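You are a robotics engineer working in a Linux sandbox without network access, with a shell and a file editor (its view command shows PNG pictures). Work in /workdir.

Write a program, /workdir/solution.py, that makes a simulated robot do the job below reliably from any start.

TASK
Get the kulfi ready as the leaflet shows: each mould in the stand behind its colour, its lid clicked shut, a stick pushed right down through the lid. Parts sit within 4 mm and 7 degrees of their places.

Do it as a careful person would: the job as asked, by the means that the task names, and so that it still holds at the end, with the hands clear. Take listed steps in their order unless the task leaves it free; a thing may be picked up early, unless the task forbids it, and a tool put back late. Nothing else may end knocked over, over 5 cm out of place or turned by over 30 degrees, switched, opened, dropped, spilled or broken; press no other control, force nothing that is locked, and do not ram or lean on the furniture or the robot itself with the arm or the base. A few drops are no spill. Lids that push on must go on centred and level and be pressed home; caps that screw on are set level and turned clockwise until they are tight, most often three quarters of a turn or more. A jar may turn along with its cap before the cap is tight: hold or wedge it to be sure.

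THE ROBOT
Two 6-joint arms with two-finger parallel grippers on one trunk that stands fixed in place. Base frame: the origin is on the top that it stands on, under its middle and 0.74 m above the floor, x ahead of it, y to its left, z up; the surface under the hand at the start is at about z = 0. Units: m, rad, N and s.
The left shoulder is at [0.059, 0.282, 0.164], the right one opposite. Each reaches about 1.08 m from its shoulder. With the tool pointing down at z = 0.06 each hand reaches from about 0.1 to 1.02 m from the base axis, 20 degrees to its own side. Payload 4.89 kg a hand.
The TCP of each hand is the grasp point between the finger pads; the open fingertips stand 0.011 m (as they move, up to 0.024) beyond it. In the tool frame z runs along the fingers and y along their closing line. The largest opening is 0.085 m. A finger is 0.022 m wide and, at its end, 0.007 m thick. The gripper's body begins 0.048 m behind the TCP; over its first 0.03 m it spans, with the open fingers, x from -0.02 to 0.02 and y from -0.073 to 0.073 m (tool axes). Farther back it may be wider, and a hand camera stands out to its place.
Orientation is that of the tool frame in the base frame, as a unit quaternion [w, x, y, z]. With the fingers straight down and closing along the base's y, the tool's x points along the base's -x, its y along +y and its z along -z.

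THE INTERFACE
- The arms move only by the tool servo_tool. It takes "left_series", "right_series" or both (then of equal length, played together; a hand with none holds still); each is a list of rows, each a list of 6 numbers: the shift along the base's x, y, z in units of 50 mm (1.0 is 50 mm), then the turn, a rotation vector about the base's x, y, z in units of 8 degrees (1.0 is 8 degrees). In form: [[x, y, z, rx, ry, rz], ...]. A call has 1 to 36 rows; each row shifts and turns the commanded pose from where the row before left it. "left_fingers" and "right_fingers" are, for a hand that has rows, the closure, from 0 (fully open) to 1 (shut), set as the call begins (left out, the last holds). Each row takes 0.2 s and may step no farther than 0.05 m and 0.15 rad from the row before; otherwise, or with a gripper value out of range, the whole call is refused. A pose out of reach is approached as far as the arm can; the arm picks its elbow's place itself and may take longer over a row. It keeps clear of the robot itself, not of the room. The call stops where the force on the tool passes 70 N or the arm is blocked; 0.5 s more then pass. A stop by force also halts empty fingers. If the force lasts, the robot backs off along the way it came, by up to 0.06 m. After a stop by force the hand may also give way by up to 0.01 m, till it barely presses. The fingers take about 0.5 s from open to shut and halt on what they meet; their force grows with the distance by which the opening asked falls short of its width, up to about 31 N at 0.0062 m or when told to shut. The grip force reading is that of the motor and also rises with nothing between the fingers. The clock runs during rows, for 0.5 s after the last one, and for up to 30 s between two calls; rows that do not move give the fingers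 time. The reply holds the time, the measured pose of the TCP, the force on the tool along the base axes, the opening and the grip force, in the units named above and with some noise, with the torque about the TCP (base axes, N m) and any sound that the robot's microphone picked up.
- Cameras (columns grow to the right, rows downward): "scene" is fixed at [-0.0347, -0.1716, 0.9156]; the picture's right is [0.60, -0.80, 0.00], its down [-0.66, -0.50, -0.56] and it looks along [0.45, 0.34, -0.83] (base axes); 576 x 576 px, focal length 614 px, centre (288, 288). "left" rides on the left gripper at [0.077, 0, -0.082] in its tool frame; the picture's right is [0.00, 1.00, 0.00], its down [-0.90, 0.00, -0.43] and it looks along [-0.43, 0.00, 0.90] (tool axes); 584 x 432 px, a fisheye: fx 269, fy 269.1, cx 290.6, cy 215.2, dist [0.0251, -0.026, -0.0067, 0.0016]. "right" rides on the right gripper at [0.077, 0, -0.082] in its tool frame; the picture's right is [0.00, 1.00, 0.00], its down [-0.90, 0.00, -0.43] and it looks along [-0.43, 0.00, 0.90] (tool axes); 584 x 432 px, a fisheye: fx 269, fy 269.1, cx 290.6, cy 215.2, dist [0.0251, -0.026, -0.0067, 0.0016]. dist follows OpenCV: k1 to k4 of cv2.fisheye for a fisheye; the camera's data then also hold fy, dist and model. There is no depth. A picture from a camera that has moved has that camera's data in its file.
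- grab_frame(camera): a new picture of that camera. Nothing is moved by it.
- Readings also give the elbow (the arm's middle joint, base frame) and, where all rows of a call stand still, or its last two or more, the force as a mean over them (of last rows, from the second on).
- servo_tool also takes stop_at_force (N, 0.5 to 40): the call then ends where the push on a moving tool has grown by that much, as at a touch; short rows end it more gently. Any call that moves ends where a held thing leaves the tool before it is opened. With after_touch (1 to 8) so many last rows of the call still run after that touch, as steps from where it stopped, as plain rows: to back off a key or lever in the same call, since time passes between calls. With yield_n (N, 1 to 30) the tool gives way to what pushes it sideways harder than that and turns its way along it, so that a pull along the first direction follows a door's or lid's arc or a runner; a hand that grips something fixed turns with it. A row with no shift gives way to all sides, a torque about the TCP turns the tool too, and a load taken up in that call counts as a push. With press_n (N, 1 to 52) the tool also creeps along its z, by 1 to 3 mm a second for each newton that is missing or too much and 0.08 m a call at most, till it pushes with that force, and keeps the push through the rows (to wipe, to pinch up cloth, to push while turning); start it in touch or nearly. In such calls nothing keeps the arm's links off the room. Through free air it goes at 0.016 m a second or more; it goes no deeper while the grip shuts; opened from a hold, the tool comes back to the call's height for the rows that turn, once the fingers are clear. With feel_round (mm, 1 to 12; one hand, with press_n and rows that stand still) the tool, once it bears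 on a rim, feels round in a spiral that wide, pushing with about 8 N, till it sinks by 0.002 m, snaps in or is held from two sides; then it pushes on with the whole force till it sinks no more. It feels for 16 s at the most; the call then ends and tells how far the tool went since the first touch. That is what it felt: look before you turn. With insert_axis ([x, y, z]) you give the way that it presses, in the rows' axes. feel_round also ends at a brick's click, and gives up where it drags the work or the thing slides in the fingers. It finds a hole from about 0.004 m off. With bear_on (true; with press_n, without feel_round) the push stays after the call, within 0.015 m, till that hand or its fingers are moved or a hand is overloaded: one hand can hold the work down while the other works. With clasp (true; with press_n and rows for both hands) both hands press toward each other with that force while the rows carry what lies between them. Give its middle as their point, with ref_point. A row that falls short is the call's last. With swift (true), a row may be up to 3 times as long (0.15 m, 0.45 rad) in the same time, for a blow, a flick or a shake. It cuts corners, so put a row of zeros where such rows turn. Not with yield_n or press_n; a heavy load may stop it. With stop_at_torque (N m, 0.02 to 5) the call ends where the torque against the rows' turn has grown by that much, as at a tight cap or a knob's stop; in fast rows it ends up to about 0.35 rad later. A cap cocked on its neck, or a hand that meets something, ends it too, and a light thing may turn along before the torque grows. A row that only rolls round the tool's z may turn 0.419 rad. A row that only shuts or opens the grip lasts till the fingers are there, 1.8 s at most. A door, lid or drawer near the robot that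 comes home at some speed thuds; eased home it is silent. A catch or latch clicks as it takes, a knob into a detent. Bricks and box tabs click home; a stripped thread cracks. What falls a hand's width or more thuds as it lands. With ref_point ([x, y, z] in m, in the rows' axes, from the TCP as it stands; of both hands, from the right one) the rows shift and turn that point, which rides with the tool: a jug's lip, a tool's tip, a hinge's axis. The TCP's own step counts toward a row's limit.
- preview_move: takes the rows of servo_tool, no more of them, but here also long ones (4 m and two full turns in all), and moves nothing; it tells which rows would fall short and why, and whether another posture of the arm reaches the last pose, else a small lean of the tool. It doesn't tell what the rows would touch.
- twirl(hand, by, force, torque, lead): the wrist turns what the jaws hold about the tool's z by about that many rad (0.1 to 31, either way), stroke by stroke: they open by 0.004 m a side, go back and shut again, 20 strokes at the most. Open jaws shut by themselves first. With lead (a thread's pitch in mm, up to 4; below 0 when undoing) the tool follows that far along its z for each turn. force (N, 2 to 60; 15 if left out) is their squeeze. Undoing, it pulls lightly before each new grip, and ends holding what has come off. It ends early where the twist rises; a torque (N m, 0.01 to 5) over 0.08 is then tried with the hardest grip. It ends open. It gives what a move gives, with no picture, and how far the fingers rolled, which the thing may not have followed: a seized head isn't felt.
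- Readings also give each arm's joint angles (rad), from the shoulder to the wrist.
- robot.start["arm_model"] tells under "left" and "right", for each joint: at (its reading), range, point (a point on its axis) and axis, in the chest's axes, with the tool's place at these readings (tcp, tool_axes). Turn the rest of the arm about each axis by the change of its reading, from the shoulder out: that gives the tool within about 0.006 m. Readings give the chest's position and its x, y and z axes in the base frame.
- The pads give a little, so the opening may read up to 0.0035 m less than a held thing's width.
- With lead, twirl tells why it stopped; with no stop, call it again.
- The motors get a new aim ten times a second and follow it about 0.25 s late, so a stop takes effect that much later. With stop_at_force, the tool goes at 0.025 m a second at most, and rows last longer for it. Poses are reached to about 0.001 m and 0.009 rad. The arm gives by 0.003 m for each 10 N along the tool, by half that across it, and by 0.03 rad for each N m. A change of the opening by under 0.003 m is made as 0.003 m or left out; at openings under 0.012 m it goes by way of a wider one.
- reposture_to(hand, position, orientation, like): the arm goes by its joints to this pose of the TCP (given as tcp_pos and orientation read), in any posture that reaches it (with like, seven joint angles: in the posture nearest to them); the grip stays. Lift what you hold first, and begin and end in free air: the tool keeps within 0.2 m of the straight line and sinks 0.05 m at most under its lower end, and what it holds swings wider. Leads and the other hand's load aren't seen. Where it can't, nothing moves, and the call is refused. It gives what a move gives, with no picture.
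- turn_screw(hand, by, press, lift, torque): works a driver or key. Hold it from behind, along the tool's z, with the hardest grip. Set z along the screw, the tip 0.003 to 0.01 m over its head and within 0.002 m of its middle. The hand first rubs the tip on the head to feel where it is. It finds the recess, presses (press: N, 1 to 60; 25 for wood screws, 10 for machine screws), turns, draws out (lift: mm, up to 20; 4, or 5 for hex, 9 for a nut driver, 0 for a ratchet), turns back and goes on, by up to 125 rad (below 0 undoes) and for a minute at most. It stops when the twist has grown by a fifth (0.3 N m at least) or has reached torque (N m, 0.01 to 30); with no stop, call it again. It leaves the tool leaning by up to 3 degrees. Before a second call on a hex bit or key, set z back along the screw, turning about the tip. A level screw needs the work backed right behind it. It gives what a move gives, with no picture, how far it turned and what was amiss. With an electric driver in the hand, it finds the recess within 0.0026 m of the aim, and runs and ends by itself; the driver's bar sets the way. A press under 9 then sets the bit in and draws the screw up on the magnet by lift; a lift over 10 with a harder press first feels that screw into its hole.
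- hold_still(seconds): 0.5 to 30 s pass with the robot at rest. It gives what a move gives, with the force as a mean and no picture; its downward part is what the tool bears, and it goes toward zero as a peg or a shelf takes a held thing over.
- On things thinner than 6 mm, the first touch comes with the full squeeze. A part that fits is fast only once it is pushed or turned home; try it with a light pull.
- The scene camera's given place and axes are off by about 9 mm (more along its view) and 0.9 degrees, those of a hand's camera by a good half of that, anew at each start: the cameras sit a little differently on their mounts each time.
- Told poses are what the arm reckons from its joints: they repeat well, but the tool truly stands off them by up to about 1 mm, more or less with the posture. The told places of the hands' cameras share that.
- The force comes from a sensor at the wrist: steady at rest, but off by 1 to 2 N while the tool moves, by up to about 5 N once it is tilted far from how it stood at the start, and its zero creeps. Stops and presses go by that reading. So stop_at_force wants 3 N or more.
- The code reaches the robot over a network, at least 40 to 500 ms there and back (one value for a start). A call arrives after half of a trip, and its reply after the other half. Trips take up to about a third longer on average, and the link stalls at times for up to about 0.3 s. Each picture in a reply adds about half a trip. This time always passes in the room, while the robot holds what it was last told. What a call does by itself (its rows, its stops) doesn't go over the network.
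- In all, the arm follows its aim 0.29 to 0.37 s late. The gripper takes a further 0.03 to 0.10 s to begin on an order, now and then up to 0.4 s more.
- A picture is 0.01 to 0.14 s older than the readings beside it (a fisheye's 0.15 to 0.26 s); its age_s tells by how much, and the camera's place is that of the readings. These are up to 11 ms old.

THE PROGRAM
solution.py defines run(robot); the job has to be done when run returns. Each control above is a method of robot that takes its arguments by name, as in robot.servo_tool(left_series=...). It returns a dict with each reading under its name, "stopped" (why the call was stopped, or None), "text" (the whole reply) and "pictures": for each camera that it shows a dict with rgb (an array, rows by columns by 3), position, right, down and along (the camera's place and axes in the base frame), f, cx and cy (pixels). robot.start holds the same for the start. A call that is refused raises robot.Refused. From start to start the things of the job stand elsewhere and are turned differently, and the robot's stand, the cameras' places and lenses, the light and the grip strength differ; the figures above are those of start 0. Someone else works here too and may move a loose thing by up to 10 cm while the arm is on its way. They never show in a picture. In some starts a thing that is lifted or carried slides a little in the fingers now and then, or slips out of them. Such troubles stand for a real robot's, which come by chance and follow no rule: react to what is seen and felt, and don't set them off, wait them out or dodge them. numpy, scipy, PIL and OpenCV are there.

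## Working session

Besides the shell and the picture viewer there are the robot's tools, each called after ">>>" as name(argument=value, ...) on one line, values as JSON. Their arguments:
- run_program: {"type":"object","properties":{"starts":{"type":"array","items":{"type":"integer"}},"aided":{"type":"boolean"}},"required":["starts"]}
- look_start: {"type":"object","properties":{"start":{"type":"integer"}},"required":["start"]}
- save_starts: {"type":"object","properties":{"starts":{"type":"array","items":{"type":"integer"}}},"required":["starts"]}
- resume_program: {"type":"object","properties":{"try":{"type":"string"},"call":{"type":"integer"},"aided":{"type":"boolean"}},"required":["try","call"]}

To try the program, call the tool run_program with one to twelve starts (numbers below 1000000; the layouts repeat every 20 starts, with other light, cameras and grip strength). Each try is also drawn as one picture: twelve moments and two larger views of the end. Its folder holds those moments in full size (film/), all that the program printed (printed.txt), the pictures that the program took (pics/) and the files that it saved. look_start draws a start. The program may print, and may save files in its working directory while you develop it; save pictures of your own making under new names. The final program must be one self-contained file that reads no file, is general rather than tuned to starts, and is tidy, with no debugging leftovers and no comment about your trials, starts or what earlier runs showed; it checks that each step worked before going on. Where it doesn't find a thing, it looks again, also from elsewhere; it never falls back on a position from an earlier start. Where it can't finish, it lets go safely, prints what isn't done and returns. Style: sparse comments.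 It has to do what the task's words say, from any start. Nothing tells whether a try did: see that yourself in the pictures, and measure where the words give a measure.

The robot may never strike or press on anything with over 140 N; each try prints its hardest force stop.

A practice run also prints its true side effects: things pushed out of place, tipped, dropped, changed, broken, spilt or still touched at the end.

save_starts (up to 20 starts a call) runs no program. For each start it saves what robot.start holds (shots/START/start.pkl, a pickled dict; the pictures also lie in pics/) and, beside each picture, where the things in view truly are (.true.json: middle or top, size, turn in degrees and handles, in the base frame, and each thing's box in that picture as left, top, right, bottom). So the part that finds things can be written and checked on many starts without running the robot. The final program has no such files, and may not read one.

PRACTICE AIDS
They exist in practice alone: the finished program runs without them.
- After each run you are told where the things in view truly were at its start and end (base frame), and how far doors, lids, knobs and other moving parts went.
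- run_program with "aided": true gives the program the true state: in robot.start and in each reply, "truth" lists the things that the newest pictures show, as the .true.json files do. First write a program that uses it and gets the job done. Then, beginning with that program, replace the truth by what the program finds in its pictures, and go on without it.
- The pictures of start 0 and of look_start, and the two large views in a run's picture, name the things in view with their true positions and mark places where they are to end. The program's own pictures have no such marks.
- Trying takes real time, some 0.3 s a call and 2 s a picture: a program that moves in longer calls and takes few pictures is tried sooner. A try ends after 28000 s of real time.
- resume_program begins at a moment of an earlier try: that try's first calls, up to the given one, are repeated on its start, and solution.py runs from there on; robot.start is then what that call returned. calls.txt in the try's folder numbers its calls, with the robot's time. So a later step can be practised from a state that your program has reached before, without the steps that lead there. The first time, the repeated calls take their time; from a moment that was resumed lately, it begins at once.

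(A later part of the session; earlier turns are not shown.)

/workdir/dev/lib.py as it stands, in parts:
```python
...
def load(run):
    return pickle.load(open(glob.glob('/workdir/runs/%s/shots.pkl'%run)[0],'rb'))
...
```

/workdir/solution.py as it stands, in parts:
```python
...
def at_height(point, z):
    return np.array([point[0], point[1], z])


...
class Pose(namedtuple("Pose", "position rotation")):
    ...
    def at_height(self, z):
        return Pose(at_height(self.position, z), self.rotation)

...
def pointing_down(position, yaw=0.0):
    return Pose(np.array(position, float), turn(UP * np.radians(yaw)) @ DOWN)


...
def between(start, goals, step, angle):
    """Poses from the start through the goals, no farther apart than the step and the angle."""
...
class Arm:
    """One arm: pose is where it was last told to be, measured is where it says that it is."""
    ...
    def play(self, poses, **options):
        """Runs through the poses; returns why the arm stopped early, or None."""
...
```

View /workdir/dev/m1.png

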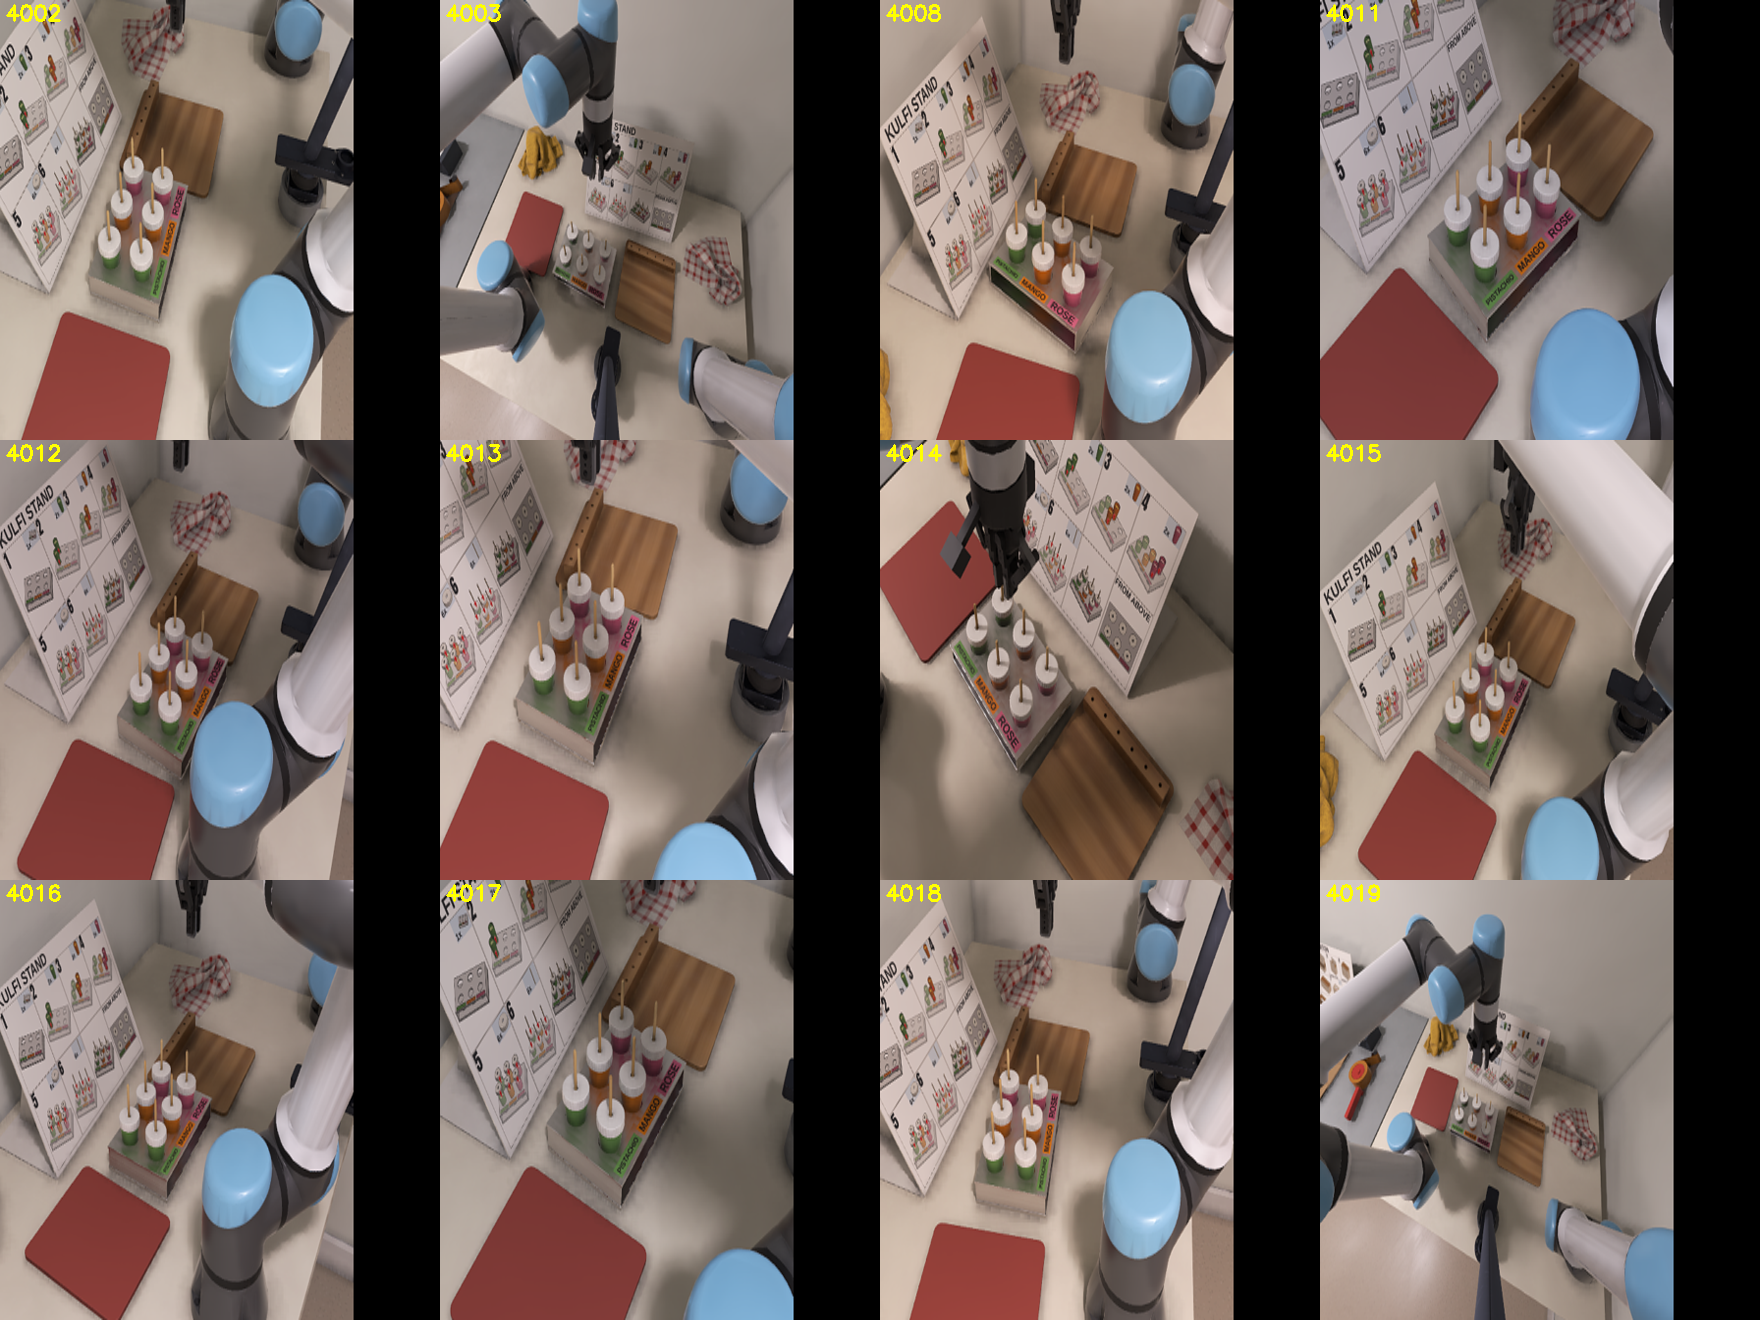

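```bash
cd /workdir && python3 - <<'E'
import cv2,numpy as np,json
d='runs/040_start4011/pics/'
tiles=[]
for k in ['006','028','033','040','043','047']:
    im=cv2.imread(d+k+'_left.png'); j=json.load(open(d+k+'_left.json'))
    print(k,j.get('position'))
    cv2.putText(im,k,(5,20),0,0.7,(0,255,255),2); tiles.append(im)
cv2.imwrite('dev/m2.png',np.vstack([np.hstack(tiles[:3]),np.hstack(tiles[3:])]))
E
```

```text
006 [0.213, 0.1304, 0.4413]
028 [0.3336, -0.0759, 0.2809]
033 [0.2449, 0.3874, 0.2049]
040 [0.3213, 0.3187, 0.2812]
043 [0.2448, 0.3954, 0.2817]
047 [0.3215, 0.4721, 0.2813]
```

View /workdir/dev/m2.png

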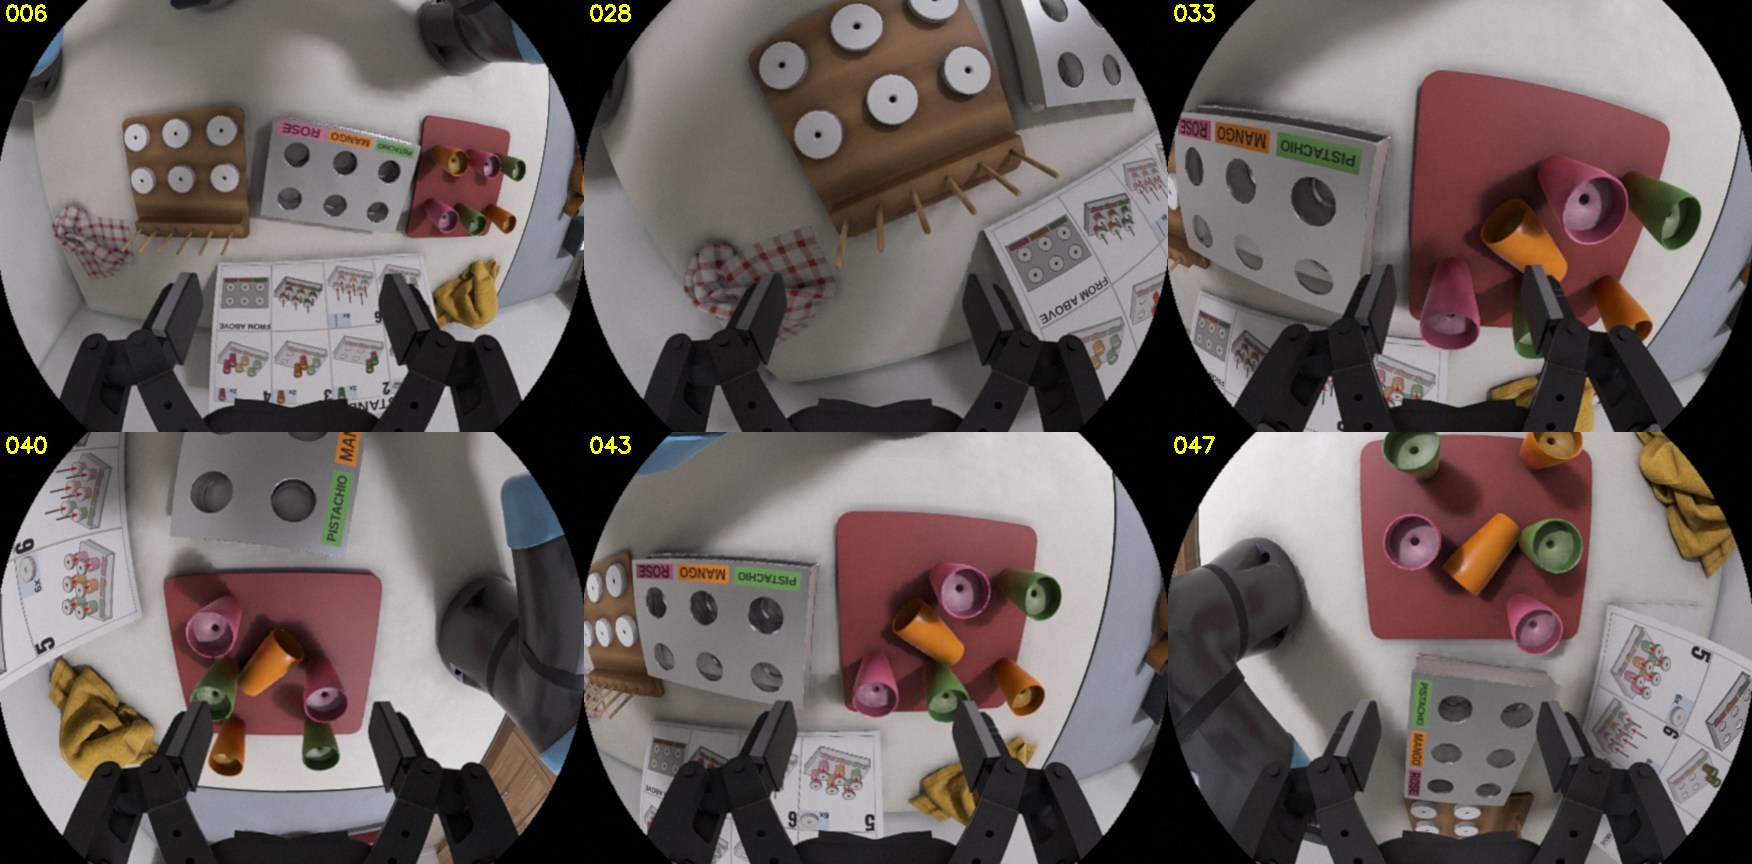

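```bash
cd /workdir && python3 - <<'E'
import cv2,numpy as np,glob
rows=[]
for s in ('4003','4019'):
    fs=sorted(glob.glob(f'runs/040_start{s}/pics/*_left.png'),key=lambda f:int(f.split('/')[-1].split('_')[0]))[-3:]
    t=[]
    for f in fs:
        im=cv2.imread(f); cv2.putText(im,s,(5,20),0,0.7,(0,255,255),2); t.append(im)
    rows.append(np.hstack(t))
cv2.imwrite('dev/m3.png',np.vstack(rows)); print('ok')
E
```

```text
ok
```

View /workdir/dev/m3.png

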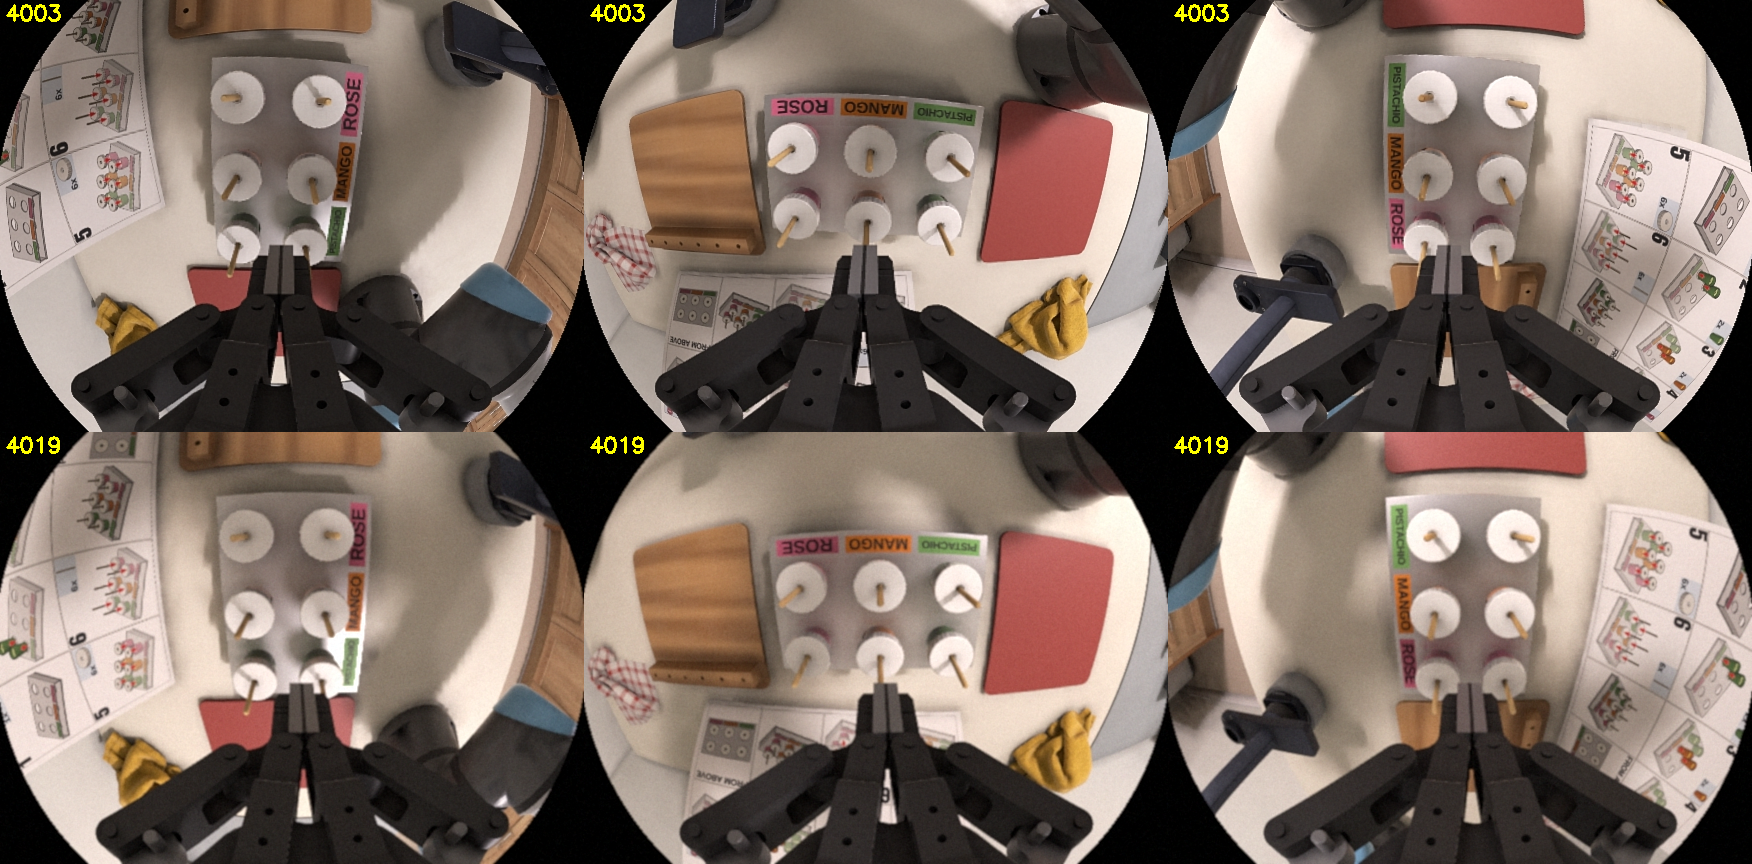

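```bash
cd /workdir && cmp solution.py dev/final_v7.py && cat runs/040_start4011/pics/033_left.json | head -40 && cat runs/040_start4011/pics/028_left.json | head -40
```

```text
{"position": [0.2449, 0.3874, 0.2049], "right": [-0.1113, 0.9937, -0.0039], "down": [0.898, 0.1022, 0.428], "along": [0.4257, 0.0441, -0.9038], "f": 269.0, "cx": 290.6, "cy": 215.2, "fy": 269.1, "dist": [0.0251, -0.026, -0.0067, 0.0016], "model": "fisheye", "age_s": 0.187}{"position": [0.3336, -0.0759, 0.2809], "right": [0.4228, 0.9062, -0.0004], "down": [0.8186, -0.3818, 0.4291], "along": [0.3887, -0.1819, -0.9032], "f": 269.0, "cx": 290.6, "cy": 215.2, "fy": 269.1, "dist": [0.0251, -0.026, -0.0067, 0.0016], "model": "fisheye", "age_s": 0.166}
```

```bash
cd /workdir && cp dev/final_v7.py solution.py && cat >> solution.py <<'E'


def run(robot):
    arm = Arm(robot, "left")
    arm.gap = 0.062
    goal = pointing_down((0.3215, 0.396, 0.123), 6.4)
    start = arm.pose
    for pose in between(start, [goal.at_height(start.position[2]), goal], 0.02, 0.13):
        arm.play([pose])
        r = robot.grab_frame(camera="scene")
        r2 = robot.grab_frame(camera="left")
        seen = {}
        for t in list(r.get("truth") or []) + list(r2.get("truth") or []):
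            if "orange" in t["name"]:
                c = t.get("centre") or t.get("middle")
                seen[tuple(np.round(c, 3).tolist())] = 1
        print(np.round(arm.measured.position, 3), np.round(arm.force, 1), list(seen))
E
```

```text
(no output)
```

>>> resume_program(try="040_start4011", call=25, aided=true)

```text
start 4011: the program ran to its end; ended at 92 s after 90 calls; force stops 0; side effects: none; picture: runs/041_start4011/film.png
truly, at the start (base frame, m): kulfi stand middle [0.335, 0.209, 0.022], turned -99.0 degrees; green mould middle [0.397, 0.467, 0.046], turned -90.0 degrees; bamboo stick middle [0.427, 0.029, 0.064], turned -90.0 degrees; green mould middle [0.287, 0.543, 0.046], turned -90.0 degrees; bamboo stick middle [0.427, -0.007, 0.064], turned -90.0 degrees; orange mould middle [0.287, 0.391, 0.046], turned -90.0 degrees; bamboo stick middle [0.427, -0.043, 0.064], turned -90.0 degrees; orange mould middle [0.396, 0.557, 0.046], turned 72.0 degrees; bamboo stick middle [0.427, -0.079, 0.064], turned -90.0 degrees; pink mould middle [0.287, 0.467, 0.046], turned -90.0 degrees; bamboo stick middle [0.427, -0.115, 0.064], turned -90.0 degrees; pink mould middle [0.388, 0.396, 0.046], turned 13.0 degrees; bamboo stick middle [0.427, -0.151, 0.064], turned -90.0 degrees; mould lid middle [0.259, 0.019, 0.016], turned 90.0 degrees; mould lid middle [0.259, -0.061, 0.016], turned 90.0 degrees; mould lid middle [0.259, -0.141, 0.016], turned 90.0 degrees
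truly, at the end (base frame, m): kulfi stand middle [0.335, 0.209, 0.022], turned -99.0 degrees; green mould middle [0.397, 0.467, 0.046], turned -90.0 degrees; bamboo stick middle [0.427, 0.029, 0.064], turned -90.0 degrees; green mould middle [0.287, 0.543, 0.046], turned -90.0 degrees; bamboo stick middle [0.427, -0.007, 0.064], turned -90.0 degrees; orange mould middle [0.346, 0.455, 0.028], turned -48.0 degrees; bamboo stick middle [0.427, -0.043, 0.064], turned -90.0 degrees; orange mould middle [0.396, 0.557, 0.046], turned 72.0 degrees; pink mould middle [0.287, 0.467, 0.046], turned -90.0 degrees; bamboo stick middle [0.427, -0.115, 0.064], turned -90.0 degrees; pink mould middle [0.388, 0.396, 0.046], turned 13.0 degrees; bamboo stick middle [0.427, -0.151, 0.064], turned -90.0 degrees; mould lid middle [0.259, 0.019, 0.016], turned 90.0 degrees; mould lid middle [0.339, 0.019, 0.016], turned 90.0 degrees; mould lid middle [0.339, -0.061, 0.016], turned 90.0 degrees; red chopping board middle [0.342, 0.467, 0.005], turned -90.0 degrees
91, 0.046), (0.396, 0.557, 0.046)]
[ 0.397 -0.071  0.2  ] [ 0.5 -0.2 -0.3] [(0.287, 0.391, 0.046), (0.396, 0.557, 0.046)]
[ 0.394 -0.052  0.2  ] [ 0.5 -0.3 -0.4] [(0.287, 0.391, 0.046), (0.396, 0.557, 0.046)]
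[ 0.391 -0.032  0.2  ] [ 0.6 -0.5 -0.1] [(0.287, 0.391, 0.046), (0.396, 0.557, 0.046)]
[ 0.387 -0.013  0.2  ] [ 0.4 -0.4 -0.1] [(0.287, 0.391, 0.046), (0.396, 0.557, 0.046)]
[0.384 0.007 0.2  ] [ 0.2 -0.5 -0.2] [(0.287, 0.391, 0.046), (0.396, 0.557, 0.046)]
[0.381 0.026 0.2  ] [ 0.4 -0.2 -0.2] [(0.287, 0.391, 0.046), (0.396, 0.557, 0.046)]
[0.378 0.046 0.2  ] [ 0.  -0.3 -0.2] [(0.287, 0.391, 0.046), (0.396, 0.557, 0.046)]
[0.375 0.065 0.2  ] [ 0.3 -0.4 -0.1] [(0.287, 0.391, 0.046), (0.396, 0.557, 0.046)]
[0.371 0.084 0.2  ] [ 0.3 -0.6 -0.2] [(0.287, 0.391, 0.046), (0.396, 0.557, 0.046)]
[0.368 0.103 0.2  ] [ 0.2 -0.5  0.1] [(0.287, 0.391, 0.046), (0.396, 0.557, 0.046)]
[0.365 0.123 0.2  ] [ 0.3 -0.4 -0.2] [(0.287, 0.391, 0.046), (0.396, 0.557, 0.046)]
[0.362 0.142 0.2  ] [ 0.4 -0.4  0.4] [(0.287, 0.391, 0.046), (0.396, 0.557, 0.046)]
[0.358 0.162 0.2  ] [ 0.1 -0.3  0. ] [(0.287, 0.391, 0.046), (0.396, 0.557, 0.046)]
[0.355 0.181 0.2  ] [ 0.2 -0.5  0.2] [(0.287, 0.391, 0.046), (0.396, 0.557, 0.046)]
[0.352 0.201 0.2  ] [ 0.1 -0.1  0.5] [(0.287, 0.391, 0.046), (0.396, 0.557, 0.046)]
[0.349 0.22  0.2  ] [ 0.4 -0.5  0. ] [(0.287, 0.391, 0.046), (0.396, 0.557, 0.046)]
[0.346 0.24  0.2  ] [ 0.1 -0.6 -0.1] [(0.287, 0.391, 0.046), (0.396, 0.557, 0.046)]
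[0.342 0.259 0.2  ] [ 0.2 -0.4  0. ] [(0.287, 0.391, 0.046), (0.396, 0.557, 0.046)]
[0.34  0.278 0.2  ] [ 0.6 -0.3  0. ] [(0.287, 0.391, 0.046), (0.396, 0.557, 0.046)]
[0.336 0.298 0.2  ] [ 0.4 -0.3 -0.2] [(0.287, 0.391, 0.046), (0.396, 0.557, 0.046)]
[0.333 0.317 0.2  ] [ 0.5 -0.5  0. ] [(0.287, 0.391, 0.046), (0.396, 0.557, 0.046)]
[0.329 0.336 0.2  ] [ 0.2 -0.4 -0.3] [(0.287, 0.391, 0.046), (0.396, 0.557, 0.046)]
[0.326 0.356 0.2  ] [ 0.7 -0.3 -0.4] [(0.287, 0.391, 0.046), (0.396, 0.557, 0.046)]
[0.323 0.375 0.2  ] [ 0.3 -0.1 -0.4] [(0.287, 0.391, 0.046), (0.396, 0.557, 0.046)]
[0.32  0.395 0.2  ] [ 0.4 -0.1 -0.2] [(0.287, 0.391, 0.046), (0.396, 0.557, 0.046)]
[0.32  0.395 0.181] [0.1 0.  0.2] [(0.287, 0.391, 0.046), (0.396, 0.557, 0.046)]
[0.32  0.395 0.162] [ 0.6 -0.1  0.5] [(0.287, 0.391, 0.046), (0.396, 0.557, 0.046)]
[0.32  0.395 0.143] [0.4 0.  0.4] [(0.287, 0.391, 0.046), (0.396, 0.557, 0.046)]
[0.32  0.394 0.124] [ 0.5 -0.3  0.7] [(0.344, 0.452, 0.028), (0.396, 0.557, 0.046), (0.346, 0.453, 0.028)]
```

```bash
cd /workdir && cp dev/final_v7.py solution.py && ls runs | tail -2 && cat runs/041*/printed.txt
```

```text
040_start4019
041_start4011
[ 0.4   -0.091  0.2  ] [ 0.4 -0.4  0. ] [(0.287, 0.391, 0.046), (0.396, 0.557, 0.046)]
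[ 0.397 -0.071  0.2  ] [ 0.5 -0.2 -0.3] [(0.287, 0.391, 0.046), (0.396, 0.557, 0.046)]
[ 0.394 -0.052  0.2  ] [ 0.5 -0.3 -0.4] [(0.287, 0.391, 0.046), (0.396, 0.557, 0.046)]
[ 0.391 -0.032  0.2  ] [ 0.6 -0.5 -0.1] [(0.287, 0.391, 0.046), (0.396, 0.557, 0.046)]
[ 0.387 -0.013  0.2  ] [ 0.4 -0.4 -0.1] [(0.287, 0.391, 0.046), (0.396, 0.557, 0.046)]
[0.384 0.007 0.2  ] [ 0.2 -0.5 -0.2] [(0.287, 0.391, 0.046), (0.396, 0.557, 0.046)]
[0.381 0.026 0.2  ] [ 0.4 -0.2 -0.2] [(0.287, 0.391, 0.046), (0.396, 0.557, 0.046)]
[0.378 0.046 0.2  ] [ 0.  -0.3 -0.2] [(0.287, 0.391, 0.046), (0.396, 0.557, 0.046)]
[0.375 0.065 0.2  ] [ 0.3 -0.4 -0.1] [(0.287, 0.391, 0.046), (0.396, 0.557, 0.046)]
[0.371 0.084 0.2  ] [ 0.3 -0.6 -0.2] [(0.287, 0.391, 0.046), (0.396, 0.557, 0.046)]
[0.368 0.103 0.2  ] [ 0.2 -0.5  0.1] [(0.287, 0.391, 0.046), (0.396, 0.557, 0.046)]
[0.365 0.123 0.2  ] [ 0.3 -0.4 -0.2] [(0.287, 0.391, 0.046), (0.396, 0.557, 0.046)]
[0.362 0.142 0.2  ] [ 0.4 -0.4  0.4] [(0.287, 0.391, 0.046), (0.396, 0.557, 0.046)]
[0.358 0.162 0.2  ] [ 0.1 -0.3  0. ] [(0.287, 0.391, 0.046), (0.396, 0.557, 0.046)]
[0.355 0.181 0.2  ] [ 0.2 -0.5  0.2] [(0.287, 0.391, 0.046), (0.396, 0.557, 0.046)]
[0.352 0.201 0.2  ] [ 0.1 -0.1  0.5] [(0.287, 0.391, 0.046), (0.396, 0.557, 0.046)]
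[0.349 0.22  0.2  ] [ 0.4 -0.5  0. ] [(0.287, 0.391, 0.046), (0.396, 0.557, 0.046)]
[0.346 0.24  0.2  ] [ 0.1 -0.6 -0.1] [(0.287, 0.391, 0.046), (0.396, 0.557, 0.046)]
[0.342 0.259 0.2  ] [ 0.2 -0.4  0. ] [(0.287, 0.391, 0.046), (0.396, 0.557, 0.046)]
[0.34  0.278 0.2  ] [ 0.6 -0.3  0. ] [(0.287, 0.391, 0.046), (0.396, 0.557, 0.046)]
[0.336 0.298 0.2  ] [ 0.4 -0.3 -0.2] [(0.287, 0.391, 0.046), (0.396, 0.557, 0.046)]
[0.333 0.317 0.2  ] [ 0.5 -0.5  0. ] [(0.287, 0.391, 0.046), (0.396, 0.557, 0.046)]
[0.329 0.336 0.2  ] [ 0.2 -0.4 -0.3] [(0.287, 0.391, 0.046), (0.396, 0.557, 0.046)]
[0.326 0.356 0.2  ] [ 0.7 -0.3 -0.4] [(0.287, 0.391, 0.046), (0.396, 0.557, 0.046)]
[0.323 0.375 0.2  ] [ 0.3 -0.1 -0.4] [(0.287, 0.391, 0.046), (0.396, 0.557, 0.046)]
[0.32  0.395 0.2  ] [ 0.4 -0.1 -0.2] [(0.287, 0.391, 0.046), (0.396, 0.557, 0.046)]
[0.32  0.395 0.181] [0.1 0.  0.2] [(0.287, 0.391, 0.046), (0.396, 0.557, 0.046)]
[0.32  0.395 0.162] [ 0.6 -0.1  0.5] [(0.287, 0.391, 0.046), (0.396, 0.557, 0.046)]
[0.32  0.395 0.143] [0.4 0.  0.4] [(0.287, 0.391, 0.046), (0.396, 0.557, 0.046)]
[0.32  0.394 0.124] [ 0.5 -0.3  0.7] [(0.344, 0.452, 0.028), (0.396, 0.557, 0.046), (0.346, 0.453, 0.028)]
```

```bash
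cd /workdir && cmp solution.py dev/final_v7.py && echo same && tail -18 solution.py
```

```text
same
            except Setback as why:
                print("setback:", why)


def run(robot):
    job = Job(robot)
    for _ in range(3):
        try:
            job.prepare()
        except Setback as why:
            print("setback:", why)
        else:
            job.work()
            break
    job.leave()
    undone = [f"{colour} place {row + 1}: {LEFT_UNDONE[stage]}"
              for (colour, row), stage in job.room.stage.items() if stage < DONE]
    print("not done: " + "; ".join(undone) if undone else "all six are ready")
```

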